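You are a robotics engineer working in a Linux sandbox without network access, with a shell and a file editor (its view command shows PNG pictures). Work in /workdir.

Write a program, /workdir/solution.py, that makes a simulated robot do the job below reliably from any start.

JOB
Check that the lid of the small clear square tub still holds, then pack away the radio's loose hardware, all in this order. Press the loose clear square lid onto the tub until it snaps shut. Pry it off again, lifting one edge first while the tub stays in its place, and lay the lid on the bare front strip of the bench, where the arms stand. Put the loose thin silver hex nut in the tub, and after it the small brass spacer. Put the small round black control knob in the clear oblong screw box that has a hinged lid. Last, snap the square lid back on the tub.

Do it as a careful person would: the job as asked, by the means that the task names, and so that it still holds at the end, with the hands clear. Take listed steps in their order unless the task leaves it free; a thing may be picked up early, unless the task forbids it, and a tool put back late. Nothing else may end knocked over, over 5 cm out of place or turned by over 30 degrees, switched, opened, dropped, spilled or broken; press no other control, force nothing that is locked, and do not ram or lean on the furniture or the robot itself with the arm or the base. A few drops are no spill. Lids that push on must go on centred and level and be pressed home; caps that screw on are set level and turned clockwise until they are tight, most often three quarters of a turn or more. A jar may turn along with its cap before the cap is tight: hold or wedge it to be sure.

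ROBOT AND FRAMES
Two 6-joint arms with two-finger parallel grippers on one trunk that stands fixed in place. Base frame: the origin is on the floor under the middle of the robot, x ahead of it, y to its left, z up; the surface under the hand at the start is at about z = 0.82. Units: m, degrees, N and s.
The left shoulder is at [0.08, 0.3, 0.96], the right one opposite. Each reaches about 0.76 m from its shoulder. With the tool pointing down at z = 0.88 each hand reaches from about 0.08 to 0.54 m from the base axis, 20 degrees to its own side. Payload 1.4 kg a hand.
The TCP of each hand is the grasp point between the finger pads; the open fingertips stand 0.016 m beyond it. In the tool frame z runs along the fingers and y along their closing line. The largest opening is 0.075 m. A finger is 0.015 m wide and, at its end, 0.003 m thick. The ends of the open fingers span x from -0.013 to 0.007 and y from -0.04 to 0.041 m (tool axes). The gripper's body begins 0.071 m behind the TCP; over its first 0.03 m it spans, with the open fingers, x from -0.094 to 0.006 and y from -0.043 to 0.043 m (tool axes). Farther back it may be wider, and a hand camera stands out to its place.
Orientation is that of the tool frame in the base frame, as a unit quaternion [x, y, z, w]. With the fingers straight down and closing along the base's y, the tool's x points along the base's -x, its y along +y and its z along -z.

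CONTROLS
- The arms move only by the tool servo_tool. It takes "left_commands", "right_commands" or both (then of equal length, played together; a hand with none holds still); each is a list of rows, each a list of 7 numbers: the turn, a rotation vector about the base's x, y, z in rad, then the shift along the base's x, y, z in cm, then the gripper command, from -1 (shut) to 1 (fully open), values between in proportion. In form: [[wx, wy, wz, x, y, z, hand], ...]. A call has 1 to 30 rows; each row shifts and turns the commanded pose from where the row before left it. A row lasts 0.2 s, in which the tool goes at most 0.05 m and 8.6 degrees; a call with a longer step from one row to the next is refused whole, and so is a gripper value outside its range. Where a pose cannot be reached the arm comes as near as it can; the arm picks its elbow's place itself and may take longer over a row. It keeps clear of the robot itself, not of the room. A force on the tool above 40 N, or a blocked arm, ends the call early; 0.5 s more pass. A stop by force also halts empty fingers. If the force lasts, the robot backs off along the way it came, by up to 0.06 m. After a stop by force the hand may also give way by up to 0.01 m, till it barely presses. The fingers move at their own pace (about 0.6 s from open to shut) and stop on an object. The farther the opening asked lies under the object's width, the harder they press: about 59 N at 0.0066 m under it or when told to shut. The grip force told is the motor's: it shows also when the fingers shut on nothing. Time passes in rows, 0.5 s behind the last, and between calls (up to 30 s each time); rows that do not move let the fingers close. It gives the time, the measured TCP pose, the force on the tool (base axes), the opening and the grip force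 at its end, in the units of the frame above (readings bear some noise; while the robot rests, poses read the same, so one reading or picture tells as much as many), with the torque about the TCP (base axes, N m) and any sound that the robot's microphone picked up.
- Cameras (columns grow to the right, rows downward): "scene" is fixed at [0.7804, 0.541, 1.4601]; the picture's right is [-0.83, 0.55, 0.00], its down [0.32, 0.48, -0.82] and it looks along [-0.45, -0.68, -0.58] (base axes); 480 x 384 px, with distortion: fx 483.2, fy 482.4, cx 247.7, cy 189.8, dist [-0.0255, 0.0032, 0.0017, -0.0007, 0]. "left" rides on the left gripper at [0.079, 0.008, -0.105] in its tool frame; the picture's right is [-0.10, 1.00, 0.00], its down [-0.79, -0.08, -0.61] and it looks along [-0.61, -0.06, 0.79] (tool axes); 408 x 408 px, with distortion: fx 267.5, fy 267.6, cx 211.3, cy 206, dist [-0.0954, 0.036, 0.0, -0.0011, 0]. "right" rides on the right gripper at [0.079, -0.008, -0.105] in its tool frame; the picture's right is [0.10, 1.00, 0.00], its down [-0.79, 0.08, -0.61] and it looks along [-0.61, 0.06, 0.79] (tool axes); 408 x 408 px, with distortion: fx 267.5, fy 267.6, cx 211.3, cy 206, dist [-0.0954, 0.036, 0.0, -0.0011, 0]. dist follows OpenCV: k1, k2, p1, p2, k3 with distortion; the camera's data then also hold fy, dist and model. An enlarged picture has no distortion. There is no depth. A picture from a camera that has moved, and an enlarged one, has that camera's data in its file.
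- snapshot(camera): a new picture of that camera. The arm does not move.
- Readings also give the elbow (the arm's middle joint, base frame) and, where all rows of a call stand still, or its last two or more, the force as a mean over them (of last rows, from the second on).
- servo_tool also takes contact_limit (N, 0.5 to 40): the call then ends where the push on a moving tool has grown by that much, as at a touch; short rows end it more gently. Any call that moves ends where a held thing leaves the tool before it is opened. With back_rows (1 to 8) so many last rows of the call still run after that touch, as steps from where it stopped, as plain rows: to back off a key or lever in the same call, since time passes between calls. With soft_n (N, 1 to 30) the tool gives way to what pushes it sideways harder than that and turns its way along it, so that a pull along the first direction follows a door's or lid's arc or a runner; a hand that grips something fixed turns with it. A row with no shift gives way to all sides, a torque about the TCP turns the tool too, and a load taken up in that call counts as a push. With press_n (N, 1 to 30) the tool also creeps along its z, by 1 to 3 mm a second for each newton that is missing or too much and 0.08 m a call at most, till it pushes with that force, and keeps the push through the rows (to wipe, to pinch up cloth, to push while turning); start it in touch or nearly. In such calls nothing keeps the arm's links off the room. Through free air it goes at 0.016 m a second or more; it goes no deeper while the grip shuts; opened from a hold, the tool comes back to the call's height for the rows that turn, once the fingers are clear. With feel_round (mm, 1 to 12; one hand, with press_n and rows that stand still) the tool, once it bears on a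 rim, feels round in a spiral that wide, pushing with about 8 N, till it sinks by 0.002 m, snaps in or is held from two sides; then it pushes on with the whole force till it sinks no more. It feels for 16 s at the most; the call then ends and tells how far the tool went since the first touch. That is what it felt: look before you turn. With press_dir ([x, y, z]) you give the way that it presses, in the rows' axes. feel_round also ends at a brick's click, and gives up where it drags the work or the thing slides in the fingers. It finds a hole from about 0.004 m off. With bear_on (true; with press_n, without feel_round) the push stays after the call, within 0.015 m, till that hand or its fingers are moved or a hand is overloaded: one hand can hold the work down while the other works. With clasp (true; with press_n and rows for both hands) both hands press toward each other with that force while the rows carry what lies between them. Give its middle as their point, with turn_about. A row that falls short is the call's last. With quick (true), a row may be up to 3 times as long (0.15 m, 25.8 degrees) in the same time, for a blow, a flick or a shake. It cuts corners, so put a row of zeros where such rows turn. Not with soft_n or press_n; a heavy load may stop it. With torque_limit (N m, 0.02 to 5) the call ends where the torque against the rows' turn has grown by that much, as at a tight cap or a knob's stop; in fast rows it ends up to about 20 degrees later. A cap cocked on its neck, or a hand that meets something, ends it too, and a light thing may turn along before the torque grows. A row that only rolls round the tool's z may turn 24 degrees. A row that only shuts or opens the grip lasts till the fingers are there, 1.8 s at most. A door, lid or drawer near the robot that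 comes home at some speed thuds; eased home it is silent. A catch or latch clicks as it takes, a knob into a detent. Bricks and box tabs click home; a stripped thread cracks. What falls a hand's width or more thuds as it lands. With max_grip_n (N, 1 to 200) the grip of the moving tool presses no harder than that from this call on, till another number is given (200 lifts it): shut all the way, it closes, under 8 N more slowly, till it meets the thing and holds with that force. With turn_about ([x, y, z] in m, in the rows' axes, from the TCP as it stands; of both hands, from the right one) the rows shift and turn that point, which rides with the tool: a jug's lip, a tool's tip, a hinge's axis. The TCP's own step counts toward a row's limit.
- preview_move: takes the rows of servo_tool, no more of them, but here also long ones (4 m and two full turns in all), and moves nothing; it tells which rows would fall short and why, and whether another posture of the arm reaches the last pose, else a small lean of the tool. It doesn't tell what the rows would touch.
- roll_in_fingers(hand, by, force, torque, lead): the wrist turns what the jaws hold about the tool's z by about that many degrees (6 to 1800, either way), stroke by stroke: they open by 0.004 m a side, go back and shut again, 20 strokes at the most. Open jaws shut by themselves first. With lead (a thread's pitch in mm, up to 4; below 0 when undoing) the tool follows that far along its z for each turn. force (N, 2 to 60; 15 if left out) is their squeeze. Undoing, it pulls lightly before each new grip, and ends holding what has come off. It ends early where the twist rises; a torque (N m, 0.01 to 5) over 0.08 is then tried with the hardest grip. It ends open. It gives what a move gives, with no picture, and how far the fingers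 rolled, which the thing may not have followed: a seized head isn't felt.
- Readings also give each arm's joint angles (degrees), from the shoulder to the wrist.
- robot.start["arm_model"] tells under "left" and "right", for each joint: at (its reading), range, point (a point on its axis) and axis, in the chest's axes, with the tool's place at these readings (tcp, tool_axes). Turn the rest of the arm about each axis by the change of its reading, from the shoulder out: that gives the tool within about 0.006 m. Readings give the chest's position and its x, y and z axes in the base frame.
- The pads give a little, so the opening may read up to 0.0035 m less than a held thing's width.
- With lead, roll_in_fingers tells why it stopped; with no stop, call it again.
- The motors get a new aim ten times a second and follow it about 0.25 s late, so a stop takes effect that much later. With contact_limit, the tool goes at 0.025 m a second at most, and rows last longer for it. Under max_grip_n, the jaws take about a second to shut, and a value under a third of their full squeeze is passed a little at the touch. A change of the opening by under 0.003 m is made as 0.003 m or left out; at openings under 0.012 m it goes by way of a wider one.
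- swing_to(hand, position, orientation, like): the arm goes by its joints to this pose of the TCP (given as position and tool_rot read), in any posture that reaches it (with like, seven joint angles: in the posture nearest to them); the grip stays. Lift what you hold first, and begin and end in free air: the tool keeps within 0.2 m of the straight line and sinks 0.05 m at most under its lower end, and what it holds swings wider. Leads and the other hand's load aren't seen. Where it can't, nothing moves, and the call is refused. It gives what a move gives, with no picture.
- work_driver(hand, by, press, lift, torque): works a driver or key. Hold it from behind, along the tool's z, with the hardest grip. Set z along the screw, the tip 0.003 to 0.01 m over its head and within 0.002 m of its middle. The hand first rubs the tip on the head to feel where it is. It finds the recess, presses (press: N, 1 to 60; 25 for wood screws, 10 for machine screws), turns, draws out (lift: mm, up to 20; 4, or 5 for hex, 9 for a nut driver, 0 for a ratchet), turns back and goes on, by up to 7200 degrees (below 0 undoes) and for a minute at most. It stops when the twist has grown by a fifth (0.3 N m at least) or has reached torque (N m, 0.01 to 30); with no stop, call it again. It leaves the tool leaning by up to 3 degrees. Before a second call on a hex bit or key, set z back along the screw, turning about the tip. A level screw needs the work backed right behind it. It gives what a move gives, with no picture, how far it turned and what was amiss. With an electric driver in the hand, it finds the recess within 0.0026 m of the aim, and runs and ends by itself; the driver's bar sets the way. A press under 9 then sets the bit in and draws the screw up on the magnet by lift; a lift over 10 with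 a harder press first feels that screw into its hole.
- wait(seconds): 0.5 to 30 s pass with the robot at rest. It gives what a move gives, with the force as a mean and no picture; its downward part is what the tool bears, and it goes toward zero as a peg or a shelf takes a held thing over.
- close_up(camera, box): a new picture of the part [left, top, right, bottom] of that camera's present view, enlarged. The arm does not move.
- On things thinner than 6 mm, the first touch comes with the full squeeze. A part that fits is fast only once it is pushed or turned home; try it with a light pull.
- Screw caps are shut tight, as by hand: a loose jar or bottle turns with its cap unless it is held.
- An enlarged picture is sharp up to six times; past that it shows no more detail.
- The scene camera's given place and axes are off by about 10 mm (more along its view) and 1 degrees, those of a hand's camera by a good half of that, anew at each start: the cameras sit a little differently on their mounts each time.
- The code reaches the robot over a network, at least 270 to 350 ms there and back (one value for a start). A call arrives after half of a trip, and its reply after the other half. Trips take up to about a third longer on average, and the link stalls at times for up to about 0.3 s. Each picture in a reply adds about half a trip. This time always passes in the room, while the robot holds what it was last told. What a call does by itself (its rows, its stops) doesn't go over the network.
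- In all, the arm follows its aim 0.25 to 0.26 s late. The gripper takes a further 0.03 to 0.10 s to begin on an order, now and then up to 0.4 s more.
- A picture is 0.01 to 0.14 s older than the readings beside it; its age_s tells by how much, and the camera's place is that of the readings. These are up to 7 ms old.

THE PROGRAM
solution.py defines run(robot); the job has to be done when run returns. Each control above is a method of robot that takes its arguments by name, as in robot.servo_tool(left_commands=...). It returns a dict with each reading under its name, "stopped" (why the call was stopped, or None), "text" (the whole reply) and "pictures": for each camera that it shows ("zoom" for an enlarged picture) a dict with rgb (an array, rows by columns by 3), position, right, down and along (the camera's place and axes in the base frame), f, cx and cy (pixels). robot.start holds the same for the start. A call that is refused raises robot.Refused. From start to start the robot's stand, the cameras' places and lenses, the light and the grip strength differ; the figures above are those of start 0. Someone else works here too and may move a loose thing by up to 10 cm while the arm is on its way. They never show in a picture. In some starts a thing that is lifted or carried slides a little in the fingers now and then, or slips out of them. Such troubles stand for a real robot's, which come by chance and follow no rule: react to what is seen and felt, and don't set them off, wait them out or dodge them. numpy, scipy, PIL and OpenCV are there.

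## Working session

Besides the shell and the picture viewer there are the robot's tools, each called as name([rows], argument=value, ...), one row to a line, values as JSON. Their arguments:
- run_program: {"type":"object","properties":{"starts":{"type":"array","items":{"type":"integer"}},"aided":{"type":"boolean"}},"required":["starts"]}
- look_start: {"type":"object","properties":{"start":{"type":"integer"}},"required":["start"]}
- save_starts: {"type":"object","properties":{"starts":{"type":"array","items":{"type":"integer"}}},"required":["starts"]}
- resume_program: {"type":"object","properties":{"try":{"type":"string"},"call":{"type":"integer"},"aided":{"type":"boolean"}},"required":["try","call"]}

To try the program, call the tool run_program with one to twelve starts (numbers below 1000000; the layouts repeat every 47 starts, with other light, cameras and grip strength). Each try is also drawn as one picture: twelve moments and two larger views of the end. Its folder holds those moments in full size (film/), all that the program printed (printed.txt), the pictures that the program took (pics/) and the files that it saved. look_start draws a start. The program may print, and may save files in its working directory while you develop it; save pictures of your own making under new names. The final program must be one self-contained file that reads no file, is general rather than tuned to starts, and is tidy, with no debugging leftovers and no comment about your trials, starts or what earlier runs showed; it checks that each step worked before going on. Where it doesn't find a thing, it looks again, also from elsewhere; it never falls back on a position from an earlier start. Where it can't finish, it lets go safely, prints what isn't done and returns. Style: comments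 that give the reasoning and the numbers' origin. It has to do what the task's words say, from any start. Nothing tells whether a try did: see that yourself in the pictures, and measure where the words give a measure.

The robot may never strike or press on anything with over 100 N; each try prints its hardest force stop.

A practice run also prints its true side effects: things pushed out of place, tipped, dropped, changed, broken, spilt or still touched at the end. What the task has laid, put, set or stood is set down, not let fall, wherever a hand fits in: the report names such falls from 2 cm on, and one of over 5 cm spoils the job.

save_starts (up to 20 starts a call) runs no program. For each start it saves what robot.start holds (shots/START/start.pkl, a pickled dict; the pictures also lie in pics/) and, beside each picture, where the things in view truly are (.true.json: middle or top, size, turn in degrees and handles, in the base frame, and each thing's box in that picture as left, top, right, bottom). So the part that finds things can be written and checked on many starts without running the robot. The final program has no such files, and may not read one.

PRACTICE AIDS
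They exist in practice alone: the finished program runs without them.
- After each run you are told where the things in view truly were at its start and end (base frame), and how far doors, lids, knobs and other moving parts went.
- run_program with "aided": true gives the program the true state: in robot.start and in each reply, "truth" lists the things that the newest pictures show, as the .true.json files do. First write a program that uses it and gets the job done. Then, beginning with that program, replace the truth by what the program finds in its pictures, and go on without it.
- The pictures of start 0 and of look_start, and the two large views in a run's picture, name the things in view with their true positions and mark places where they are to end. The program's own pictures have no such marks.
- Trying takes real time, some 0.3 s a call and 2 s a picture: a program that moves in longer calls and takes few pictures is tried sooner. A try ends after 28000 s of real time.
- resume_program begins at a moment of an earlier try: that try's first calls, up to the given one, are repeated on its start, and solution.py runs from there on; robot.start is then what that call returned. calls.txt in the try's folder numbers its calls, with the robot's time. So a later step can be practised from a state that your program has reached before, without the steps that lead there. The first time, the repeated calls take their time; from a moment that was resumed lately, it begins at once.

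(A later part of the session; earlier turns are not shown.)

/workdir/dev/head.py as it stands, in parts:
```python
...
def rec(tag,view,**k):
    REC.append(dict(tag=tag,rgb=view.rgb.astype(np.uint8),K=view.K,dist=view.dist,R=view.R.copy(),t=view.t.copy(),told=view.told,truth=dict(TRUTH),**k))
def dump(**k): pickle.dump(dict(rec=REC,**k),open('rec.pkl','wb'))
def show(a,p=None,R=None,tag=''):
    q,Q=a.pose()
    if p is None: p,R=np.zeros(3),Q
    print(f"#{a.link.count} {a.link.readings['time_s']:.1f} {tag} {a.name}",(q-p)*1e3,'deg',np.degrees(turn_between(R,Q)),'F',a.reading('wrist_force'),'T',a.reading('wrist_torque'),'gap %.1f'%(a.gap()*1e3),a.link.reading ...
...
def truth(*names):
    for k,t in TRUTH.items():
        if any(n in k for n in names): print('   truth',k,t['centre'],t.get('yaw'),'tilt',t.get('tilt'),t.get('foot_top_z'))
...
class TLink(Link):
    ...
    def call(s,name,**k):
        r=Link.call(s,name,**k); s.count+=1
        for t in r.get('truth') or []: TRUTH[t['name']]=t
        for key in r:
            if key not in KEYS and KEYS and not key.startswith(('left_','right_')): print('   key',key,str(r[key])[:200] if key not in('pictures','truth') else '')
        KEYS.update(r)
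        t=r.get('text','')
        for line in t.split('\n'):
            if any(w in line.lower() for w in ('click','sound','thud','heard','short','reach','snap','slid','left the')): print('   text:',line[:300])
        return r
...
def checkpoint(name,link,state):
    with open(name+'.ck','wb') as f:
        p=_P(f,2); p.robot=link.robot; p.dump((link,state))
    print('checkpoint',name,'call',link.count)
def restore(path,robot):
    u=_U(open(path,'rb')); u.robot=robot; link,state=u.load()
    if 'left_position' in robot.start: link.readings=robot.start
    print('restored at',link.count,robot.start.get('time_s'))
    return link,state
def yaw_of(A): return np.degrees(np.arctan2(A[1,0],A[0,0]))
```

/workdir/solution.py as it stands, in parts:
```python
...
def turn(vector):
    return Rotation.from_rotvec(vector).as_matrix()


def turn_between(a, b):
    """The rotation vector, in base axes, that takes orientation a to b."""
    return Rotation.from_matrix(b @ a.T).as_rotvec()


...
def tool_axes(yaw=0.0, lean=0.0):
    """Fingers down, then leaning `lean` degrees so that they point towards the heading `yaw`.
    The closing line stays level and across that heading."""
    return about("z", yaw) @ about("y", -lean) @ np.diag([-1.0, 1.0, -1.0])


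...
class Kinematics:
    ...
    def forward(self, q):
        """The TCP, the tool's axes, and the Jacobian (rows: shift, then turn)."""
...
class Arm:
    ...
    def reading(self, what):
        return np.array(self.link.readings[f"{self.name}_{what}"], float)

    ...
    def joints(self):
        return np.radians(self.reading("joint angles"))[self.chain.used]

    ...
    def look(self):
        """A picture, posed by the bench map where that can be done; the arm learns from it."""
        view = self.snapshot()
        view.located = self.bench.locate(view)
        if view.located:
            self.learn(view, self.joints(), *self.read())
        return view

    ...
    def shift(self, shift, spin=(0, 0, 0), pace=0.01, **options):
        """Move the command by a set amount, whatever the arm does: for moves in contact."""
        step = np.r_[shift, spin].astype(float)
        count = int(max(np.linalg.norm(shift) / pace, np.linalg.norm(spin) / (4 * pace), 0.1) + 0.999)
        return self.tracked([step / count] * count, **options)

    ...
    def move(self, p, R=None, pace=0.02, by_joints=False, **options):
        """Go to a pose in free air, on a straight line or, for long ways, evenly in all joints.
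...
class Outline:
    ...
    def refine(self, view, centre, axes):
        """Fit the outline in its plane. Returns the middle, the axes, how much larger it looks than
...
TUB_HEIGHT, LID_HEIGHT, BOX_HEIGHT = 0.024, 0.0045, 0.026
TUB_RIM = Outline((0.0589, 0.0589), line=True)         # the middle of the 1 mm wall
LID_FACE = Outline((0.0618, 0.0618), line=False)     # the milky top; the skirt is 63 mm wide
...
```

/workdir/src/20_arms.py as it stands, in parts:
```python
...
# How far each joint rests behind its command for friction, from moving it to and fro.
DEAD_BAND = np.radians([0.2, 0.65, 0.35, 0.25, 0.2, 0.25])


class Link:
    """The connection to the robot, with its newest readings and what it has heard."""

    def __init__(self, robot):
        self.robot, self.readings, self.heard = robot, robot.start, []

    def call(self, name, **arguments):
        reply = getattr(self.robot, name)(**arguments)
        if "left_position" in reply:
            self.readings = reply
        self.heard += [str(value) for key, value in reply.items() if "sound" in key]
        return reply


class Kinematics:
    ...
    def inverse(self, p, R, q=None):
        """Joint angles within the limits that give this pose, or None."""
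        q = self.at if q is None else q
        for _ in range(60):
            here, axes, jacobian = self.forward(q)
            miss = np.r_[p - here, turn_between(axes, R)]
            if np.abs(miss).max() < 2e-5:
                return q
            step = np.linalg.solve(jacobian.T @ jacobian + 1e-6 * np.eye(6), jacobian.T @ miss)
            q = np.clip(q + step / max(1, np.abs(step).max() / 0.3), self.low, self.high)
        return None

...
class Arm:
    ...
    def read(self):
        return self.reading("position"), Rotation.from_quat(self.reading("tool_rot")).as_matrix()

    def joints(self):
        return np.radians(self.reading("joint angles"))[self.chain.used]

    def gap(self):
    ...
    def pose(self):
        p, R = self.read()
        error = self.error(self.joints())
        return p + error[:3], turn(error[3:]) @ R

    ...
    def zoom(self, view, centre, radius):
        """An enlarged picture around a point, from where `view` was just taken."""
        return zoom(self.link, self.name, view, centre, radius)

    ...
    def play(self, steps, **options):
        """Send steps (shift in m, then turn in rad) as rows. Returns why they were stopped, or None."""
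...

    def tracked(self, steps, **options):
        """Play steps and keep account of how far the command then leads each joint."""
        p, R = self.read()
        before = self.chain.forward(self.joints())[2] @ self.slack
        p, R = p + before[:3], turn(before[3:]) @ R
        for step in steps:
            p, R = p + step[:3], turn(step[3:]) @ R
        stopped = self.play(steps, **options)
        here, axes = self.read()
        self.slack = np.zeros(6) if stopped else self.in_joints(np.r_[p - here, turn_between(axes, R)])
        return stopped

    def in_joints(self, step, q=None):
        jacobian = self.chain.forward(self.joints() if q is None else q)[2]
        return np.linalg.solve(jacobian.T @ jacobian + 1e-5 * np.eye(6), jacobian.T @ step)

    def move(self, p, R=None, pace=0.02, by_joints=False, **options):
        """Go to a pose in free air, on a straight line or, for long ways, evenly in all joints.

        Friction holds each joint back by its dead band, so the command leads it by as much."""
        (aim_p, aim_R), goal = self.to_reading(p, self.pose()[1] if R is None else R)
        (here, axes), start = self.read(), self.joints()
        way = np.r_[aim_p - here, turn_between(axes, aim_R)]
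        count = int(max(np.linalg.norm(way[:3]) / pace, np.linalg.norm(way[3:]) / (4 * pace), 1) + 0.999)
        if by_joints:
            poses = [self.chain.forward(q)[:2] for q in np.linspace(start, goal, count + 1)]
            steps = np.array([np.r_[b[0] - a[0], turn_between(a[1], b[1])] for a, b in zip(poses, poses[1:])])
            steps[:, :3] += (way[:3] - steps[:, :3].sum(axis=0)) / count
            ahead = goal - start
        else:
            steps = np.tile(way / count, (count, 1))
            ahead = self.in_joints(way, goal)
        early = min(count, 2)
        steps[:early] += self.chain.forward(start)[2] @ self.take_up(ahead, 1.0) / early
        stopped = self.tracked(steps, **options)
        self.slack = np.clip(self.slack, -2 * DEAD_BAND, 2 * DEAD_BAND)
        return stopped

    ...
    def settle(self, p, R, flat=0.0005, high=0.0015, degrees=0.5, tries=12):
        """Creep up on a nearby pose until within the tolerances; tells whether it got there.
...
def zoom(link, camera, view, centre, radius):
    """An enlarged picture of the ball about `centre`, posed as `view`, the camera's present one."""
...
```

View /workdir/m0.png

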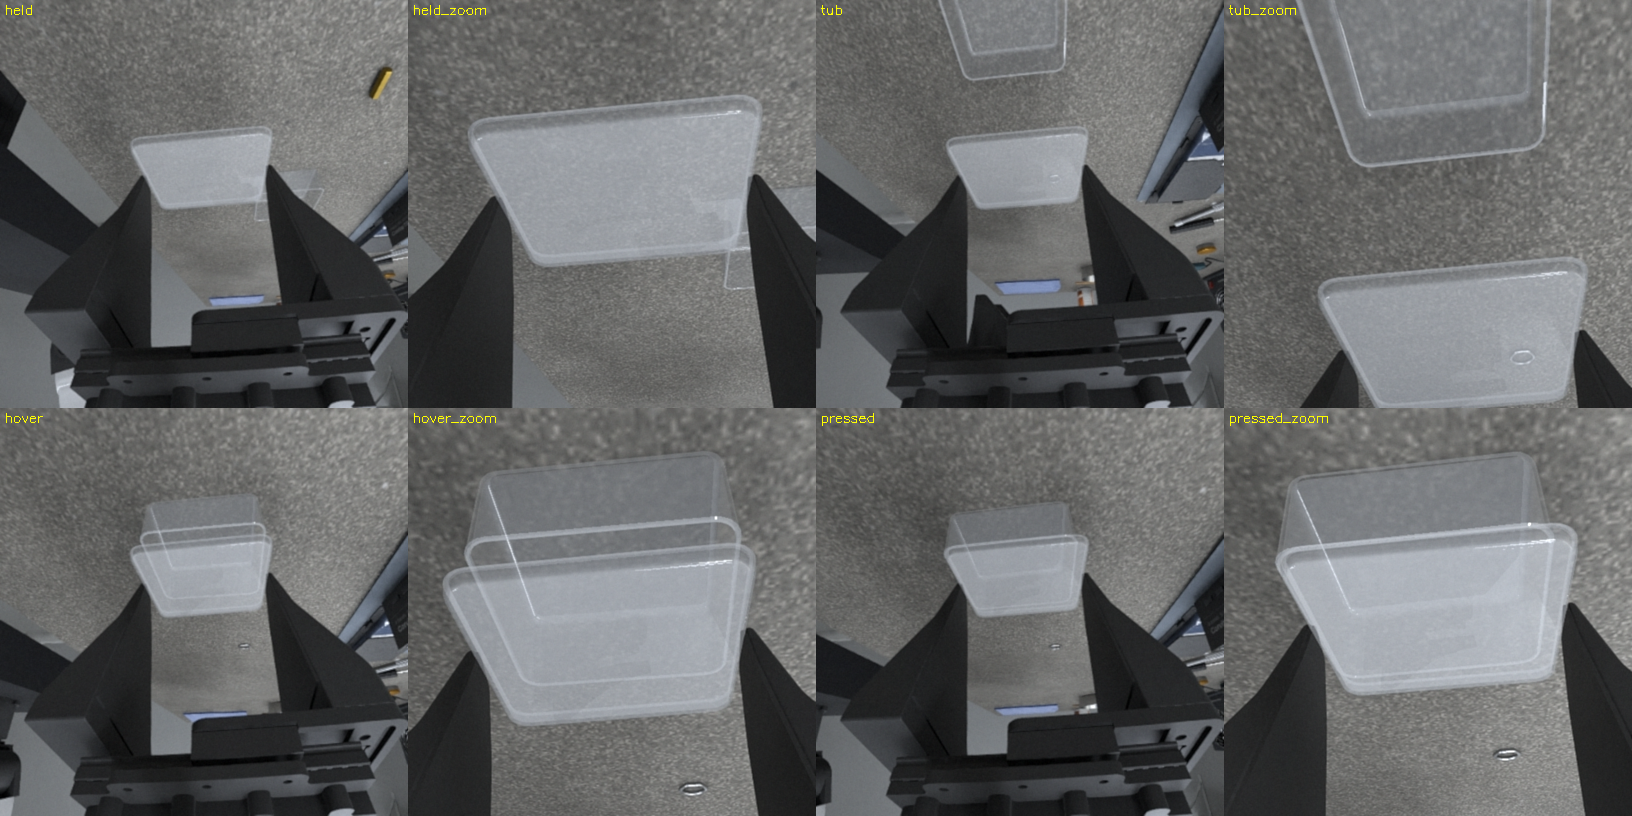

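```bash
cd /workdir && sed -i "s/if key not in KEYS and KEYS and not key.startswith(('left_','right_'))/if key not in KEYS and KEYS and not key.startswith(('left','right','taken')) and not key[0].isdigit()/" dev/head.py && cat > dev/t4.py <<'E'
def run(robot):
    link,(arms,tub,lid,held)=restore('/workdir/runs/012_start24/c.ck',robot)
    L,Rr=arms; log=[]
    # right hand presses on the bare bench
    a=Rr; R=tool_axes(0,15); a.opening=0.0
    a.move(np.array([.38,-.28,.86]),R,by_joints=True); a.look(); a.move(np.array([.38,-.28,.838]),R)
    def go(d,spin=(0,0,0)):
        s=a.shift(d,spin); show(a,np.array([.38,-.28,.836]),R); log.append((a.joints(),a.slack.copy(),a.reading('wrist_force'),a.reading('wrist_torque'),a.chain.forward(a.joints())[2])); return s
    for i in range(5): go([0,0,-.008])
    for d in ([.005,0,0],[-.01,0,0],[.005,0,0],[0,.01,0],[0,-.02,0],[0,.01,0]): go(d)
    for s in ([.04,0,0],[-.08,0,0],[.04,.04,0],[0,-.08,0],[0,.04,.04],[0,0,-.08],[0,0,.04]): go([0,0,0],s)
    for i in range(5): go([0,0,.01])
    pickle.dump(log,open('log.pkl','wb'))
E
cat src/[123]*.py dev/head.py dev/t4.py > solution.py
```

```text
(no output)
```

resume_program(try="012_start24", call=81, aided=true)

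```text
start 24: the program ran to its end; ended at 129 s after 26 calls; force stops 0; side effects: tub lid is still touched; picture: runs/013_start24/film.png
truly, at the start (base frame, m): clear nut tub middle [0.42, -0.04, 0.832], turned -90.0 degrees; thin hex nut middle [0.445, -0.22, 0.821], turned -90.0 degrees; brass spacer middle [0.465, 0.08, 0.823], turned -90.0 degrees; spare control knob middle [0.54, 0.14, 0.827], turned -90.0 degrees; clear screw box middle [0.723, -0.014, 0.834], turned -72.0 degrees; tester's sliding jaw middle [0.584, 0.286, 0.842], slid to -0.0 (shut 0.0, open 0.006); black AA cell middle [0.555, 0.41, 0.829], turned 2.0 degrees; cell tester middle [0.599, 0.32, 0.833], turned -90.0 degrees; purple AA cell middle [0.555, 0.43, 0.829], turned 0.0 degrees; orange AA cell middle [0.555, 0.45, 0.829], turned -2.0 degrees; blue cell tray middle [0.555, 0.46, 0.827], turned -90.0 degrees; clear tub lid middle [0.35, 0.08, 0.822], turned -90.0 degrees; red AA cell middle [0.555, 0.47, 0.829], turned 2.0 degrees; battery pack middle [0.605, -0.207, 0.829], turned -89.0 degrees; back cover middle [0.61, -0.216, 0.824], turned -89.0 degrees; blue AA cell middle [0.555, 0.49, 0.829], turned 0.0 degrees
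truly, at the end (base frame, m): clear nut tub middle [0.419, -0.04, 0.832], turned -90.0 degrees; thin hex nut middle [0.445, -0.22, 0.821], turned -90.0 degrees; brass spacer middle [0.465, 0.08, 0.823], turned -90.0 degrees; spare control knob middle [0.54, 0.14, 0.827], turned -90.0 degrees; clear screw box middle [0.723, -0.014, 0.834], turned -72.0 degrees; clear tub lid middle [0.421, -0.04, 0.851], turned -90.0 degrees; open radio middle [0.61, -0.044, 0.845], turned -90.0 degrees; white battery wire middle [0.582, -0.134, 0.842]; black battery wire middle [0.584, -0.134, 0.843]; battery pack middle [0.605, -0.207, 0.829], turned -89.0 degrees; back cover middle [0.61, -0.216, 0.824], turned -89.0 degrees; silicone work mat middle [0.668, -0.108, 0.822], turned -87.0 degrees; silver hex key middle [0.703, -0.157, 0.822], turned 71.0 degrees; small hex driver middle [0.693, -0.372, 0.826], turned -154.0 degrees; dark hex key middle [0.704, -0.18, 0.822], turned -122.0 degrees; knurled coax adapter middle [0.725, 0.092, 0.843], turned -1.0 degrees
truly, parts that move: tester's sliding jaw slides from 0 (shut) to 6 (open) mm: -0 at the start, -0 to -0 on the way, -0 at the end
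0.12] F [ 0.9 -1.  10.7] T [ 0.02 -0.01 -0.03] gap 0.0 
#86 104.3  right [ 0.83  0.84 -0.74] deg [-0.01  0.07  0.12] F [-0.2 -0.7 16.6] T [0.02 0.03 0.  ] gap 0.0 
#87 105.4  right [ 0.83  0.73 -0.95] deg [-0.01  0.07  0.12] F [-2.1 -0.3 20.6] T [ 0.01 -0.01 -0.03] gap 0.0 
#88 106.5  right [ 0.93  0.63 -1.14] deg [-0.01  0.07  0.12] F [-3.6 -1.2 26.1] T [ 0.   -0.02 -0.09] gap 0.0 
#89 107.7  right [-0.45  0.42 -4.06] deg [-0.01  0.3   0.12] F [-5.8 -0.2 30.3] T [ 0.   -0.07 -0.1 ] gap 0.0 
#90 108.8  right [-0.33  0.72 -4.22] deg [-0.12  0.65  0.11] F [-8.7 -1.  28.7] T [-0.03 -0.16 -0.06] gap 0.0 
#91 109.9  right [-0.88  0.71 -4.03] deg [-0.02 -0.61  0.12] F [-4.6 -0.6 29.9] T [-0.03  0.01 -0.05] gap 0.0 
#92 111.0  right [-0.76  0.81 -4.2 ] deg [-0.03 -0.16  0.23] F [-10.   -2.7  29.6] T [-0.01 -0.2  -0.07] gap 0.0 
#93 112.1  right [-0.96  2.5  -4.13] deg [-1.97 -0.16  0.29] F [-9.7 -4.  28.8] T [ 0.02 -0.16  0.09] gap 0.0 
#94 113.3  right [-0.42 -1.83 -4.27] deg [0.72 0.07 0.47] F [-6.8  2.3 28.9] T [-0.06 -0.04 -0.09] gap 0.0 
#95 114.4  right [-0.65  0.6  -4.03] deg [ 0.12 -0.05  0.72] F [-6.  -1.9 29. ] T [ 0.   -0.08  0.07] gap 0.0 
#96 115.5  right [-0.66 -0.55 -4.19] deg [1.63 0.07 0.49] F [-5.2  0.  28.9] T [-0.16 -0.01 -0.1 ] gap 0.0 
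#97 116.8  right [-0.54  1.07 -4.12] deg [-1.82 -0.15  0.77] F [-9.7 -1.4 28.9] T [ 0.07 -0.17  0.03] gap 0.0 
#98 118.0  right [ 0.05  0.36 -4.22] deg [-1.    2.02  0.68] F [-8.6 -0.4 26.7] T [ 0.03 -0.18  0.  ] gap 0.0 
#99 119.3  right [-1.02  1.07 -4.01] deg [-0.58 -1.87  0.83] F [-5.4 -0.2 30.1] T [-0.07  0.02  0.05] gap 0.0 
#100 120.6  right [-0.62 -0.15 -4.24] deg [-0.81 -0.26  2.32] F [-9.7  0.  29.4] T [-0.1  -0.19 -0.07] gap 0.0 
#101 121.9  right [-0.55 -0.06 -4.19] deg [-0.7  -0.16 -0.68] F [-8.  -0.4 28.7] T [ 0.03 -0.16  0.11] gap 0.0 
#102 123.1  right [-0.35 -0.47 -3.97] deg [-0.61 -0.15  0.26] F [-7.1  0.6 28.9] T [-0.05  0.06 -0.15] gap 0.0 
#103 124.1  right [ 0.42  0.77 -1.01] deg [-0.62 -0.6   0.37] F [-7.1 -0.3 23. ] T [-0.07 -0.05 -0.07] gap 0.0 
#104 125.2  right [ 0.31  0.88 -0.61] deg [-0.51 -0.6   0.39] F [-5.  -0.3 13.8] T [-0.1   0.   -0.02] gap 0.0 
#105 126.2  right [ 0.53 -0.26 -0.22] deg [-0.5  -0.6   0.28] F [-6.7  0.1  7.7] T [-0.09 -0.09 -0.06] gap 0.0 
#106 127.3  right [-0.48  0.15  0.26] deg [-0.4  -0.38  0.41] F [-1.8  0.2  0.2] T [-0.02 -0.03 -0.06] gap 0.0 
#107 128.4  right [-5.6   0.15  2.72] deg [-0.28  1.21  0.44] F [-2.8  0.7 -1.8] T [-0.02 -0.05 -0.07] gap 0.0
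```

```bash
cd /workdir && head -8 runs/013_start24/printed.txt; python3 - <<'E'
import pickle,numpy as np
np.set_printoptions(precision=2, suppress=True, linewidth=170)
log=pickle.load(open('runs/013_start24/log.pkl','rb'))
S=np.array([l[1] for l in log]); T=np.array([l[4].T@np.r_[l[2],l[3]] for l in log])
for s,t in zip(S,T): print(np.degrees(s),t)
for j in range(6):
    A=np.c_[S[:,j],np.ones(len(S))]; x=np.linalg.lstsq(A,T[:,j],rcond=None)[0]; print(j,x,np.std(A@x-T[:,j]))
E
```

```text
restored at 81 97.9
#85 103.2  right [ 0.53  0.73 -0.46] deg [-0.01  0.18  0.12] F [ 0.9 -1.  10.7] T [ 0.02 -0.01 -0.03] gap 0.0 
#86 104.3  right [ 0.83  0.84 -0.74] deg [-0.01  0.07  0.12] F [-0.2 -0.7 16.6] T [0.02 0.03 0.  ] gap 0.0 
#87 105.4  right [ 0.83  0.73 -0.95] deg [-0.01  0.07  0.12] F [-2.1 -0.3 20.6] T [ 0.01 -0.01 -0.03] gap 0.0 
#88 106.5  right [ 0.93  0.63 -1.14] deg [-0.01  0.07  0.12] F [-3.6 -1.2 26.1] T [ 0.   -0.02 -0.09] gap 0.0 
#89 107.7  right [-0.45  0.42 -4.06] deg [-0.01  0.3   0.12] F [-5.8 -0.2 30.3] T [ 0.   -0.07 -0.1 ] gap 0.0 
#90 108.8  right [-0.33  0.72 -4.22] deg [-0.12  0.65  0.11] F [-8.7 -1.  28.7] T [-0.03 -0.16 -0.06] gap 0.0 
#91 109.9  right [-0.88  0.71 -4.03] deg [-0.02 -0.61  0.12] F [-4.6 -0.6 29.9] T [-0.03  0.01 -0.05] gap 0.0 
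[ 0.11  1.16  1.2  -1.79 -0.2  -0.25] [-0.37 -3.31 -2.73 -0.34  0.14 -0.  ]
[ 0.09  2.12  1.96 -3.4  -0.21 -0.27] [-0.22 -4.9  -3.61 -0.11  0.06 -0.02]
[ 0.11  3.08  2.78 -5.18 -0.21 -0.25] [-0.08 -5.88 -3.82  0.27 -0.02  0.02]
[ 0.13  4.01  3.62 -6.95 -0.2  -0.23] [-0.4  -7.35 -4.48  0.57  0.14  0.04]
[ 0.16  4.81  3.95 -8.31 -0.18 -0.21] [-0.05 -8.34 -4.57  1.02 -0.05  0.09]
[ 0.01  5.42  3.07 -8.4  -0.3  -0.34] [-0.2  -7.57 -3.14  1.71  0.08  0.  ]
[ 0.11  4.69  4.12 -7.45 -0.26 -0.23] [-0.15 -8.28 -4.94  0.7   0.04  0.02]
[ 0.06  5.23  3.35 -7.68 -0.22 -0.18] [-0.72 -7.68 -2.92  1.9   0.33 -0.06]
[ 0.51  5.24  3.3  -7.78 -2.02  0.83] [-0.97 -7.41 -2.74  1.94  0.62 -0.3 ]
[-0.85  4.97  3.7  -7.93  0.41 -1.05] [ 0.76 -7.74 -3.89  1.26 -0.47  0.19]
[ 0.19  5.16  3.5  -7.84  0.1   0.37] [-0.41 -7.91 -4.2   1.06  0.17 -0.14]
[-0.03  5.05  3.64 -8.   -0.74  0.03] [-0.   -7.93 -4.47  0.9  -0.05  0.1 ]
[ 0.29  5.19  3.38 -7.63  0.44  0.55] [-0.22 -7.51 -2.87  1.86  0.16 -0.11]
[-0.35  5.02  3.48 -7.55 -1.13  0.03] [ 0.04 -7.   -2.64  1.86 -0.03 -0.03]
[-0.27  4.91  3.97 -8.57 -0.68  0.19] [ 0.1  -8.21 -4.78  0.74  0.04 -0.08]
[-0.15  5.27  3.25 -7.54 -1.03 -0.43] [ 0.11 -7.68 -3.06  1.79  0.04  0.04]
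[-0.21  5.14  3.45 -7.73 -0.73  1.06] [ 0.14 -7.64 -3.47  1.45 -0.05 -0.14]
[-0.04  5.14  3.51 -7.78 -0.85 -0.13] [ 0.17 -7.62 -3.69  1.42 -0.1   0.15]
[-0.28  4.38  2.56 -5.64 -0.93 -0.23] [-0.02 -6.   -2.54  1.36  0.07  0.03]
[-0.23  3.21  1.53 -3.42 -0.81 -0.2 ] [-0.01 -3.48 -1.22  1.02  0.1  -0.02]
[-0.03  2.01  0.54 -1.23 -0.77 -0.12] [ 0.1  -1.54  0.71  1.43  0.02  0.03]
[-0.05  0.86 -0.47  0.71 -0.63 -0.04] [ 0.04  0.13  0.6   0.4  -0.02  0.06]
[ 0.01 -0.28 -0.82  0.6  -0.39 -0.04] [ 0.2   0.81  1.39  0.64 -0.11  0.09]
0 [-59.07  -0.13] 0.19984915845235227
1 [-87.47   0.  ] 0.9251688071916437
2 [-64.85   0.16] 0.7144357871104328
3 [-6.68  0.39] 0.5379306921548229
4 [-8.52 -0.03] 0.17222010155329795
5 [-11.04  -0.01] 0.0645128670986342
```

```bash
cd /workdir && python3 - <<'E'
s=open('src/20_arms.py').read()
old=s[s.index('    def tracked(self'):s.index('    def in_joints')]
new='''    def tracked(self, steps, **options):
        """Play steps and keep account of how far the command then leads each joint."""
        q = self.joints() + self.slack
        p, R, _ = self.chain.forward(q)
        for step in steps:
            p, R = p + step[:3], turn(step[3:]) @ R
        stopped = self.play(steps, **options)
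        command = None if stopped else self.chain.inverse(p, R, q)
        self.slack = np.zeros(6) if command is None else command - self.joints()
        return stopped

    def steps_between(self, start, goal, count):
        """Steps of the tool that take all joints evenly from `start` to `goal`."""
        poses = [self.chain.forward(q)[:2] for q in np.linspace(start, goal, count + 1)]
        return np.array([np.r_[b[0] - a[0], turn_between(a[1], b[1])] for a, b in zip(poses, poses[1:])])

    def push(self, force, point, count=4, **options):
        """Add a force, acting at a point of the work, to what the arm exerts.

        The joints are springs. A command straight into the work would push mostly sideways and bend
        the soft wrist, so each joint is wound up by just the torque that this force needs."""
        q = self.joints()
        wrench = np.r_[force, np.cross(point - self.pose()[0], force)]
        wind = wrench @ self.chain.forward(q)[2] / STIFFNESS
        return self.tracked(self.steps_between(q + self.slack, q + self.slack + wind, count), **options)

    def relax(self):
        """Take the command back to where the joints are, so that the arm presses on nothing."""
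        q = self.joints()
        self.tracked(self.steps_between(q + self.slack, q, 2 + int(np.abs(self.slack).max() / 0.04)))

'''
s=s.replace(old,new)
s=s.replace('''        return np.radians(self.reading("joint angles"))[self.chain.used]
''','''        """The joint angles; they are told to 0.1 degrees only, so the finer pose refines them."""
        told = np.radians(self.reading("joint angles"))[self.chain.used]
        p, R = self.read()
        here, axes, jacobian = self.chain.forward(told)
        return told + damped_solve(jacobian, np.r_[p - here, turn_between(axes, R)])
''')
s=s.replace('''        jacobian = self.chain.forward(self.joints() if q is None else q)[2]
        return np.linalg.solve(jacobian.T @ jacobian + 1e-5 * np.eye(6), jacobian.T @ step)
''','''        return damped_solve(self.chain.forward(self.joints() if q is None else q)[2], step)
''')
s=s.replace('''            poses = [self.chain.forward(q)[:2] for q in np.linspace(start, goal, count + 1)]
            steps = np.array([np.r_[b[0] - a[0], turn_between(a[1], b[1])] for a, b in zip(poses, poses[1:])])
            steps[:, :3] += (way[:3] - steps[:, :3].sum(axis=0)) / count
''','''            steps = self.steps_between(start, goal, count)
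''')
s=s.replace('''class Link:''','''def damped_solve(jacobian, step):
    return np.linalg.solve(jacobian.T @ jacobian + 1e-6 * np.eye(6), jacobian.T @ step)


class Link:''')
s=s.replace('''            step = np.linalg.solve(jacobian.T @ jacobian + 1e-6 * np.eye(6), jacobian.T @ miss)
''','''            step = damped_solve(jacobian, miss)
''')
s=s.replace('''0.2, 0.25])
''','''0.2, 0.25])
STIFFNESS = np.array([80, 80, 80, 10, 10, 10.0])     # N m/rad, from pressing on the bench
''')
open('src/20_arms.py','w').write(s)
E
cat > dev/t4.py <<'E'
def run(robot):
  try: run2(robot)
  finally: dump()
def run2(robot):
    link,(arms,tub,lid,held)=restore('/workdir/runs/012_start24/c.ck',robot)
    L,Rr=arms
    print(np.degrees(L.joints()),L.reading('joint angles'),np.degrees(L.slack))
    def both(tag):
        v=L.look(); z=L.zoom(v,tub.centre,0.045); rec(tag,z); hp,hR=L.pose()
        c,A,gr,sh=TUB_RIM.refine(z,tub.centre,tub.axes()); 
        c2,A2,gr2,sh2=LID_FACE.refine(z,hp+hR@held[0],hR@held[1])
        print('  ',tag,v.located,'tub',c*1e3,'%.2f gr %.2f sh %.2f'%(yaw_of(A),gr*100,sh),'lid-tub',(hp+hR@held[0]-c)*1e3,'seen',(c2-c)*1e3,'%.2f gr %.2f sh %.2f'%(yaw_of(A2),gr2*100,sh2)); truth('tub')
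        if sh>0.5: tub.centre,tub.yaw=c,yaw_of(A)
    both('start')
    for off in (0.0015,0.001,0.0):
        R=tub.axes()@held[1].T
        at=lambda h: tub.centre+[off,0,LID_HEIGHT+h]-R@held[0]
        print('== offset',off,L.settle(at(0.0),R,high=0.001,degrees=0.7)); show(L,at(0),R,'settled')
        L.push([0,0,-4],tub.centre); show(L,at(0),R,'4N'); both('4N')
        for F in (8,12,16,20,24,28):
            L.push([0,0,-4],tub.centre); show(L,at(0),R,f'{F}N')
            if link.heard: break
        both('pressed'); L.relax(); show(L,at(0),R,'relaxed')
        if link.heard: break
        L.move(at(0.004),R); show(L,at(0),R,'up'); both('up')
    print(link.heard)
    checkpoint('e',link,(arms,tub,lid,held))
E
cat src/[123]*.py dev/head.py dev/t4.py > solution.py
```

```text
(no output)
```

resume_program(try="012_start24", call=81, aided=true)

```text
start 24: the program ran to its end; ended at 177 s after 64 calls; force stops 0; side effects: tub lid is still touched; picture: runs/014_start24/film.png
truly, at the start (base frame, m): clear nut tub middle [0.42, -0.04, 0.832], turned -90.0 degrees; thin hex nut middle [0.445, -0.22, 0.821], turned -90.0 degrees; brass spacer middle [0.465, 0.08, 0.823], turned -90.0 degrees; spare control knob middle [0.54, 0.14, 0.827], turned -90.0 degrees; clear screw box middle [0.723, -0.014, 0.834], turned -72.0 degrees; tester's sliding jaw middle [0.584, 0.286, 0.842], slid to -0.0 (shut 0.0, open 0.006); black AA cell middle [0.555, 0.41, 0.829], turned 2.0 degrees; cell tester middle [0.599, 0.32, 0.833], turned -90.0 degrees; purple AA cell middle [0.555, 0.43, 0.829], turned 0.0 degrees; orange AA cell middle [0.555, 0.45, 0.829], turned -2.0 degrees; blue cell tray middle [0.555, 0.46, 0.827], turned -90.0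 degrees; clear tub lid middle [0.35, 0.08, 0.822], turned -90.0 degrees; red AA cell middle [0.555, 0.47, 0.829], turned 2.0 degrees; battery pack middle [0.605, -0.207, 0.829], turned -89.0 degrees; back cover middle [0.61, -0.216, 0.824], turned -89.0 degrees; blue AA cell middle [0.555, 0.49, 0.829], turned 0.0 degrees
truly, at the end (base frame, m): clear nut tub middle [0.412, -0.029, 0.833], turned -91.0 degrees; thin hex nut middle [0.445, -0.22, 0.821], turned -90.0 degrees; brass spacer middle [0.465, 0.08, 0.823], turned -90.0 degrees; spare control knob middle [0.54, 0.14, 0.827], turned -90.0 degrees; clear screw box middle [0.723, -0.014, 0.834], turned -72.0 degrees; clear tub lid middle [0.412, -0.029, 0.843], turned -91.0 degrees; open radio middle [0.61, -0.044, 0.845], turned -90.0 degrees; white battery wire middle [0.582, -0.134, 0.842]; black battery wire middle [0.584, -0.134, 0.843]; battery pack middle [0.605, -0.207, 0.829], turned -89.0 degrees; silicone work mat middle [0.668, -0.108, 0.822], turned -87.0 degrees; back cover middle [0.61, -0.216, 0.824], turned -89.0 degrees; silver hex key middle [0.703, -0.157, 0.822], turned 71.0 degrees; knurled coax adapter middle [0.725, 0.092, 0.843], turned -1.0 degrees; dark hex key middle [0.704, -0.18, 0.822], turned -122.0 degrees; hexagon coax adapter middle [0.727, 0.108, 0.843], turned -179.0 degrees
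truly, parts that move: tester's sliding jaw slides from 0 (shut) to 6 (open) mm: -0 at the start, -0 to -0 on the way, -0 at the end
ft [0.64 2.12 1.36] deg [ 0.61  0.25 -0.07] F [-6.1  4.8  0.8] T [-0.03 -0.07  0.01] gap 62.1 
#118 145.1 up left [-0.04  0.66  2.91] deg [ 0.56  0.15 -0.13] F [ 3.6 -2.   0. ] T [ 0.06 -0.07 -0.02] gap 62.1 
   up True tub [415.08 -33.96 844.  ] -0.24 gr 0.52 sh 0.45 lid-tub [ 0.05  5.78 -0.3 ] seen [ 0.44  5.11 -0.32] -1.28 gr 3.43 sh 0.80
   truth clear nut tub [0.415, -0.028, 0.832] -91.0 tilt 1 [0.82, 0.845]
   truth clear tub lid [0.415, -0.028, 0.843] -90.0 tilt 1 [0.84, 0.846]
== offset 0.0 True
#130 157.5 settled left [-0.11  0.11 -0.83] deg [0.27 0.21 0.03] F [ 0.2  0.1 -1.2] T [ 0.   -0.02  0.02] gap 62.1 
#131 159.3 4N left [-3.45  5.12 -5.15] deg [1.39 1.03 0.07] F [-5.   3.4  0. ] T [-0.06  0.01 -0.03] gap 62.1 
   4N True tub [417.46 -33.93 844.  ] 0.80 gr 0.00 sh 0.00 lid-tub [-4.33  4.25 -0.11] seen [-3.94  3.52 -0.13] -1.24 gr 3.51 sh 0.75
   truth clear nut tub [0.413, -0.03, 0.832] -91.0 tilt 0 [0.82, 0.845]
   truth clear tub lid [0.413, -0.03, 0.843] -90.0 tilt 0 [0.841, 0.846]
#134 162.5 8N left [-4.73  4.75 -6.07] deg [1.62 0.82 0.1 ] F [0.4 0.1 5.8] T [0.03 0.03 0.  ] gap 62.1 
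#135 164.1 12N left [-5.11  5.34 -6.88] deg [1.95 1.   0.14] F [-3.1  1.2  7.6] T [-0.07  0.01 -0.03] gap 62.1 
#136 165.8 16N left [-5.7   6.42 -8.11] deg [2.1  1.15 0.1 ] F [-3.1  2.3 10.2] T [-0.01 -0.01  0.  ] gap 62.1 
#137 167.4 20N left [-6.07  6.51 -8.93] deg [2.43 1.32 0.13] F [ 0.6 -1.  16.1] T [-0.05  0.01  0.07] gap 62.1 
#138 169.1 24N left [-6.94  7.38 -9.94] deg [2.68 1.57 0.16] F [ 0.2 -1.2 19.4] T [-0.11  0.02 -0.02] gap 62.1 
#139 170.8 28N left [ -8.59   8.33 -12.37] deg [3.07 2.14 0.1 ] F [-2.4  0.2 21.5] T [-0.15 -0.07  0.03] gap 62.1 
   pressed True tub [417.46 -33.93 844.  ] 0.80 gr 0.00 sh 0.00 lid-tub [-5.18  5.43 -1.13] seen [-5.19  4.81 -1.15] 1.77 gr 2.50 sh 0.45
   truth clear nut tub [0.412, -0.029, 0.831] -90.0 tilt 1 [0.819, 0.844]
   truth clear tub lid [0.412, -0.029, 0.842] -90.0 tilt 1 [0.84, 0.845]
#142 174.1 relaxed left [-1.77  1.44  1.72] deg [0.68 0.27 0.25] F [ 5.1 -5.3  4.2] T [ 0.03  0.05 -0.03] gap 62.1 
#143 175.1 up left [-0.25  2.13  2.91] deg [0.19 0.07 0.06] F [ 2.2 -2.5 -1. ] T [ 0.1  -0.04  0.02] gap 62.1 
   up True tub [417.46 -33.93 844.  ] 0.80 gr 0.00 sh 0.00 lid-tub [-5.19  5.32 -0.13] seen [-5.26  4.6  -0.14] 0.02 gr 2.99 sh 0.55
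   truth clear nut tub [0.412, -0.029, 0.832] -91.0 tilt 1 [0.82, 0.845]
   truth clear tub lid [0.412, -0.029, 0.843] -91.0 tilt 1 [0.841, 0.846]
[]
checkpoint e call 145
```

```bash
cd /workdir && head -c 6000 $(ls -d runs/* | tail -1)/printed.txt | cut -c1-170
```

```text
restored at 81 97.9
[ 40.34  42.17  72.4   46.25  69.56 -45.76] [ 40.4  42.2   0.   72.4  46.3  69.6 -45.7] [-0.09 -0.51 -0.97  1.    0.09  0.28]
   start True tub [419.59 -38.59 844.  ] 0.88 gr 0.07 sh 0.90 lid-tub [ 1.4  -0.56  6.91] seen [ 1.34 -0.51  6.91] 0.63 gr 0.84 sh 0.90
   truth clear nut tub [0.419, -0.04, 0.832] -90.0 tilt 0 [0.82, 0.844]
   truth clear tub lid [0.421, -0.04, 0.849] -90.0 tilt 0 [0.847, 0.852]
   key time_s 100.8
   key chest position [-0.0001, -0.0, 0.9601]
   key chest axes [[1.0, 0.0, 0.0], [0.0, 1.0, 0.0], [0.0, 0.0, 1.0]]
== offset 0.0015 True
#85 102.0 settled left [-0.26 -0.09 -0.8 ] deg [-0.29 -0.28  0.05] F [ 2.2 -1.8 -0.6] T [0.01 0.07 0.01] gap 62.1 
#86 103.6 4N left [-1.67  1.82 -4.18] deg [ 0.12 -0.15  0.26] F [ 4.  -2.7  3.3] T [ 0.06  0.04 -0.04] gap 62.1 
   4N True tub [419.68 -37.15 844.  ] -0.32 gr 0.04 sh 0.65 lid-tub [-0.16 -0.19  1.34] seen [-0.28  0.05  1.34] 1.29 gr 2.04 sh 0.70
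   truth clear nut tub [0.419, -0.038, 0.832] -90.0 tilt 0 [0.82, 0.844]
   truth clear tub lid [0.419, -0.038, 0.844] -90.0 tilt 0 [0.841, 0.846]
#89 106.9 8N left [-1.91  0.8  -4.38] deg [0.25 0.08 0.03] F [-5.8  3.2  4.9] T [-0.14 -0.02  0.03] gap 62.1 
#90 108.5 12N left [-2.41  1.5  -5.52] deg [0.5  0.17 0.09] F [-1.1  0.7  8.4] T [-0.09 -0.02  0.  ] gap 62.1 
   key heard snap
   text: heard: snap
#91 110.3 16N left [-3.3   2.2  -7.41] deg [ 0.91  0.55 -0.09] F [-0.6 -0.4 11.5] T [-0.16 -0.09  0.02] gap 62.1 
#92 112.1 20N left [-4.19  2.1  -8.6 ] deg [ 0.91  0.54 -0.09] F [ 2.8 -2.6 17.2] T [-0.08  0.01 -0.02] gap 62.1 
#93 113.7 24N left [ -5.29   3.59 -10.57] deg [ 1.31  0.96 -0.11] F [ 0.  -1.4 20.2] T [-0.1  -0.02  0.01] gap 62.1 
#94 115.4 28N left [ -5.89   4.09 -11.9 ] deg [ 1.54  1.23 -0.01] F [ 0.  -1.3 22.9] T [-0.15 -0.04  0.  ] gap 62.1 
   pressed True tub [419.22 -34.38 844.  ] 0.47 gr -0.10 sh 1.00 lid-tub [-0.01 -1.46 -0.27] seen [-0.15 -0.87 -0.26] 0.44 gr 1.13 sh 0.70
   truth clear nut tub [0.419, -0.036, 0.831] -90.0 tilt 1 [0.819, 0.844]
   truth clear tub lid [0.419, -0.036, 0.842] -90.0 tilt 1 [0.839, 0.845]
#97 118.8 relaxed left [ 1.75 -5.51  2.7 ] deg [-0.73 -0.78  0.16] F [-7.5  5.4 -0.1] T [ 0.01 -0.06  0.02] gap 62.1 
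#98 119.9 up left [ 2.12 -2.94  4.27] deg [-0.48 -0.78 -0.26] F [-1.9 -0.1 -3.3] T [-0.01 -0.05  0.07] gap 62.1 
   up True tub [417.46 -33.93 844.  ] 0.80 gr -0.12 sh 0.80 lid-tub [0.19 0.1  0.82] seen [ 0.59 -0.26  0.81] 0.26 gr 3.12 sh 0.70
   truth clear nut tub [0.417, -0.034, 0.833] -91.0 tilt 1 [0.82, 0.845]
   truth clear tub lid [0.417, -0.034, 0.843] -91.0 tilt 1 [0.84, 0.846]
== offset 0.001 True
#105 126.9 settled left [ 0.19 -0.1  -0.61] deg [ 0.42  0.49 -0.08] F [ 3.6 -2.  -1.4] T [0.04 0.01 0.04] gap 62.1 
#106 128.6 4N left [-4.38  4.93 -3.64] deg [ 1.37  1.65 -0.03] F [-4.9  2.4  0.1] T [-0.08 -0.03  0.  ] gap 62.1 
   4N True tub [417.46 -33.93 844.  ] 0.80 gr 0.00 sh 0.00 lid-tub [-2.98  4.47  1.44] seen [-3.16  3.96  1.44] 1.29 gr 2.52 sh 0.65
   truth clear nut tub [0.414, -0.03, 0.833] -90.0 tilt 2 [0.82, 0.847]
   truth clear tub lid [0.414, -0.03, 0.844] -90.0 tilt 2 [0.84, 0.848]
#109 132.0 8N left [-4.24  3.61 -3.92] deg [ 1.52  1.49 -0.1 ] F [-1.3  1.2  4.9] T [-0.15 -0.06  0.02] gap 62.1 
#110 133.7 12N left [-3.85  4.79 -5.28] deg [ 1.69  1.51 -0.03] F [ 2.8 -2.5  8.5] T [-0.05 -0.1   0.02] gap 62.1 
#111 135.3 16N left [-4.92  5.78 -6.56] deg [ 2.09  1.69 -0.33] F [-6.7  4.5 10.6] T [-0.19 -0.26 -0.01] gap 62.1 
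#112 137.0 20N left [-5.31  6.59 -8.7 ] deg [ 2.43  1.7  -0.26] F [-3.7  2.1 13.1] T [-0.19 -0.14  0.02] gap 62.1 
#113 138.7 24N left [ -6.2    6.98 -10.06] deg [ 2.5   1.78 -0.28] F [ 0.8 -1.1 20.9] T [-0.08 -0.06 -0.01] gap 62.1 
#114 140.4 28N left [ -7.67   7.95 -12.2 ] deg [ 2.98  2.46 -0.19] F [-2.   1.7 22.6] T [-0.18 -0.13 -0.04] gap 62.1 
   pressed True tub [415.03 -33.96 844.  ] -0.31 gr -0.40 sh 0.40 lid-tub [ 0.    5.85 -1.05] seen [ 0.03  6.06 -1.04] -0.76 gr 1.75 sh 0.60
   truth clear nut tub [0.415, -0.028, 0.831] -91.0 tilt 1 [0.819, 0.844]
   truth clear tub lid [0.415, -0.028, 0.842] -90.0 tilt 1 [0.839, 0.845]
#117 144.1 relaxed left [0.64 2.12 1.36] deg [ 0.61  0.25 -0.07] F [-6.1  4.8  0.8] T [-0.03 -0.07  0.01] gap 62.1 
#118 145.1 up left [-0.04  0.66  2.91] deg [ 0.56  0.15 -0.13] F [ 3.6 -2.   0. ] T [ 0.06 -0.07 -0.02] gap 62.1 
   up True tub [415.08 -33.96 844.  ] -0.24 gr 0.52 sh 0.45 lid-tub [ 0.05  5.78 -0.3 ] seen [ 0.44  5.11 -0.32] -1.28 gr 3.43 sh 0.80
   truth clear nut tub [0.415, -0.028, 0.832] -91.0 tilt 1 [0.82, 0.845]
   truth clear tub lid [0.415, -0.028, 0.843] -90.0 tilt 1 [0.84, 0.846]
== offset 0.0 True
#130 157.5 settled left [-0.11  0.11 -0.83] deg [0.27 0.21 0.03] F [ 0.2  0.1 -1.2] T [ 0.   -0.02  0.02] gap 62.1 
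#131 159.3 4N left [-3.45  5.12 -5.15] deg [1.39 1.03 0.07] F [-5.   3.4  0. ] T [-0.06  0.01 -0.03] gap 62.1 
   4N True tub [417.46 -33.93 844.  ] 0.80 gr 0.00 sh 0.00 lid-tub [-4.33  4.25 -0.11] seen [-3.94  3.52 -0.13] -1.24 gr 3.51 sh 0.75
   truth clear nut tub [0.413, -0.03, 0.832] -91.0 tilt 0 [0.82, 0.845]
   truth clear tub lid [0.413, -0.03, 0.843] -90.0 tilt 0 [0.841, 0.846]
#134 162.5 8N left [-4.73  4.75 -6.07] deg [1.62 0.82 0.1 ] F [0.4 0.1 5.8] T [0.03 0.03 0.  ] gap 62.1 
#135 164.1 12N left [-5.11  5.34 -6.88] deg [1.95 1.   0.14] F [-3.1  1.2  7.6] T [-0.07  0.01 -0.03] gap 62.1 
#136 165.8 16N left [-5.7   6.42 -8.11] deg [2.1  1.15 0.1 ] F [-3.1  2.3 10.2] T [-0.01 -0.01  0.  ] gap 62.1 
#137 167.4 20N left [-6.07  6.51 -8.93] deg [2.43 1.32 0.13] F [ 0.6 -1.  16.1] T [-0.05  0.01  0.07] gap 62.1 
#138 169.1 24N left [-6.94  7.38 -9.94] deg [2.68 1.57 0.16] F [ 0.2 -1.2 19.4] T [-0.11  0.02 -0.02] gap 62.1 
#139 170.8 28N left [ -8.59   8.33 -12.37] deg [3.07 2.14 0.1 ] F [-2.4  0.2 21.5] T [-0.15 -0.07  0.03] gap 62.1 
   pressed True tub [417.46 -33.93 844.  ] 0.80 gr 0.00 sh 0.00 lid-tub [-5.18  5.43 -1.13] seen [-5.19  4.81 -1.15] 1.77 gr 2.50 sh 0.45
   truth clear nut tub [0.412, -0.0
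```

```bash
cd /workdir && sed -i 's/        self.heard += \[str(value) for key, value in reply.items() if "sound" in key\]/        self.heard += str(reply.get("heard", "")) + " "/; s/robot, robot.start, \[\]/robot, robot.start, ""/' src/20_arms.py && grep -n heard src/20_arms.py && cat dev/reach.py && python3 - <<'E'
import pickle,numpy as np
d=pickle.load(open('/workdir/runs/011_start24/rec.pkl','rb'))
for k,v in d['model']['right'].items(): print(k,v)
E
ls runs/014_start24/film | head -20
```

```text
18:    """The connection to the robot, with its newest readings and what it has heard."""
21:        self.robot, self.readings, self.heard = robot, robot.start, ""
27:        self.heard += str(reply.get("heard", "")) + " "
import sys; sys.path.insert(0,'dev')
from kin import *
from scipy.optimize import minimize
AM=pickle.load(open('shots/4/start.pkl','rb'))['arm_model']
def hull(gap):
    P=[]
    for s in (-1,1):
        g=gap/2
        for z,x0,th in [(16,-6,2),(7,-13,4),(-4,-23,6),(-15,-33,10),(-25,-43,14),(-36,-53,19),(-52,-80,26),(-62,-80,26)]:
            for x in np.linspace(x0,6,4): P+= [(x,s*g,z),(x,s*(g+th),z)]
        for x in np.linspace(-94,6,8):
            for z in (-64,-87): P.append((x,s*max(45,g+33),z))
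    for y in np.linspace(-45,45,6):
        for x in (-94,6): P.append((x,y,-68))
    for z in (-100,-130,-160,-190):
        for a in np.arange(0,6.28,0.5): P.append((-44+30*np.cos(a),30*np.sin(a),z))
    for x in (70,100):
        for y in (-20,20):
            for z in (-100,-130): P.append((x,y,z))
    return np.array(P)/1e3
H=hull(17)
def sdbox(P,c,h,yaw):
    R=Rot.from_euler('z',yaw,degrees=True).as_matrix(); d=np.abs((P-c)@R)-h
    return np.linalg.norm(np.maximum(d,0),axis=1)+np.minimum(d.max(1),0)
Rb=Rot.from_euler('z',-72,degrees=True).as_matrix()
for dx,dy in [(-.05,-.05),(0,-.05),(0,0),(0,.05),(.05,0)]:
  box=np.array([.723+dx,-.014+dy,.834]); rad=np.array([.61+dx,-.044+dy,.845])
  for h in ('left','right'):
    lim=np.array(AM[h]['range'])[J]+np.array([[3,-3],[3,-3],[10,-3],[3,-3],[3,-3],[3,-3]])
    def parts(q):
        p,R,_,_=fk(AM[h],q); P=H@R.T+p; k=p+R@[0,0,.011]; kb=(k-box)@Rb
        walls=np.min([sdbox(P,box+Rb@c,hh,-72) for c,hh in [([0,.0275,0],[.0405,.001,.0125]),([0,-.0275,0],[.0405,.001,.0125]),([.0395,0,0],[.001,.0285,.0125]),([-.0395,0,0],[.001,.0285,.0125]),([0,.038,.042],[.0405,.006,.03])]],axis=0)
        return k,kb,R,np.r_[sdbox(P,rad,[.091,.0475,.0235],-90).min()-.008,walls.min()-.004,P[:,2].min()-.827,.0385-.0085-.005-abs(kb[0]),.0265-.0085-.005-abs(kb[1])]
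    best=[]
    for roll in (-100,-60,0,60,100):
      for w in (70,110):
        az=np.degrees(np.arctan2(abs(box[1]-(.3 if h=='left' else -.3)),box[0]-.06))
        s=minimize(lambda q:parts(q)[0][2]*1e3,[az,60,35,30,w,roll],bounds=lim,constraints={'type':'ineq','fun':lambda q:parts(q)[3]*1e3},method='SLSQP',options={'maxiter':120})
        if parts(s.x)[3].min()>-5e-4: best.append((s.fun,s.x))
    best.sort(key=lambda a:a[0])
    for f,q in best[:1]:
        k,kb,R,c=parts(q); print(dx,dy,h,'fall mm',round(f-823-8),'q',q.round(),'kb',(kb*1e3).round(),'tilt',np.degrees(np.arccos(-R[2,2])).round(),'x_z',R[2,0].round(2),'c',(c*1e3).round(),flush=True)
    if not best: print(dx,dy,h,'none')
at [-0.2, 26.76, 0.0, 93.37, 60.02, 90.36, -0.3]
range [[-148.0, 173.0], [-88.0, 118.0], [0.0, 0.0], [2.0, 175.0], [-88.0, 88.0], [2.0, 178.0], [-118.0, 118.0]]
point [[0.06, -0.3, -0.0409], [0.08, -0.3, 0.0], [0.08, -0.3, 0.0], [0.1989, -0.3005, 0.2357], [0.4409, -0.3013, 0.1646], [0.4802, -0.3015, 0.0905], [0.4406, -0.3016, 0.0553]]
axis [[0.0, 0.0, 1.0], [0.0035, 1.0, 0.0], [0.0, 0.0, 0.0], [0.0035, 1.0, 0.0], [0.0035, 1.0, 0.0], [-1.0, 0.0035, 0.0027], [-0.0028, -0.0062, -1.0]]
slides [False, False, False, False, False, False, False]
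tcp [0.3962, -0.3025, -0.0755]
tool_axes [[-1.0, -0.0018, 0.0028], [-0.0018, 1.0, -0.0062], [-0.0028, -0.0062, -1.0]]
00_97s.png
01_102s.png
02_109s.png
03_115s.png
04_123s.png
05_129s.png
06_137s.png
07_145s.png
08_153s.png
09_162s.png
10_171s.png
11_177s.png
```

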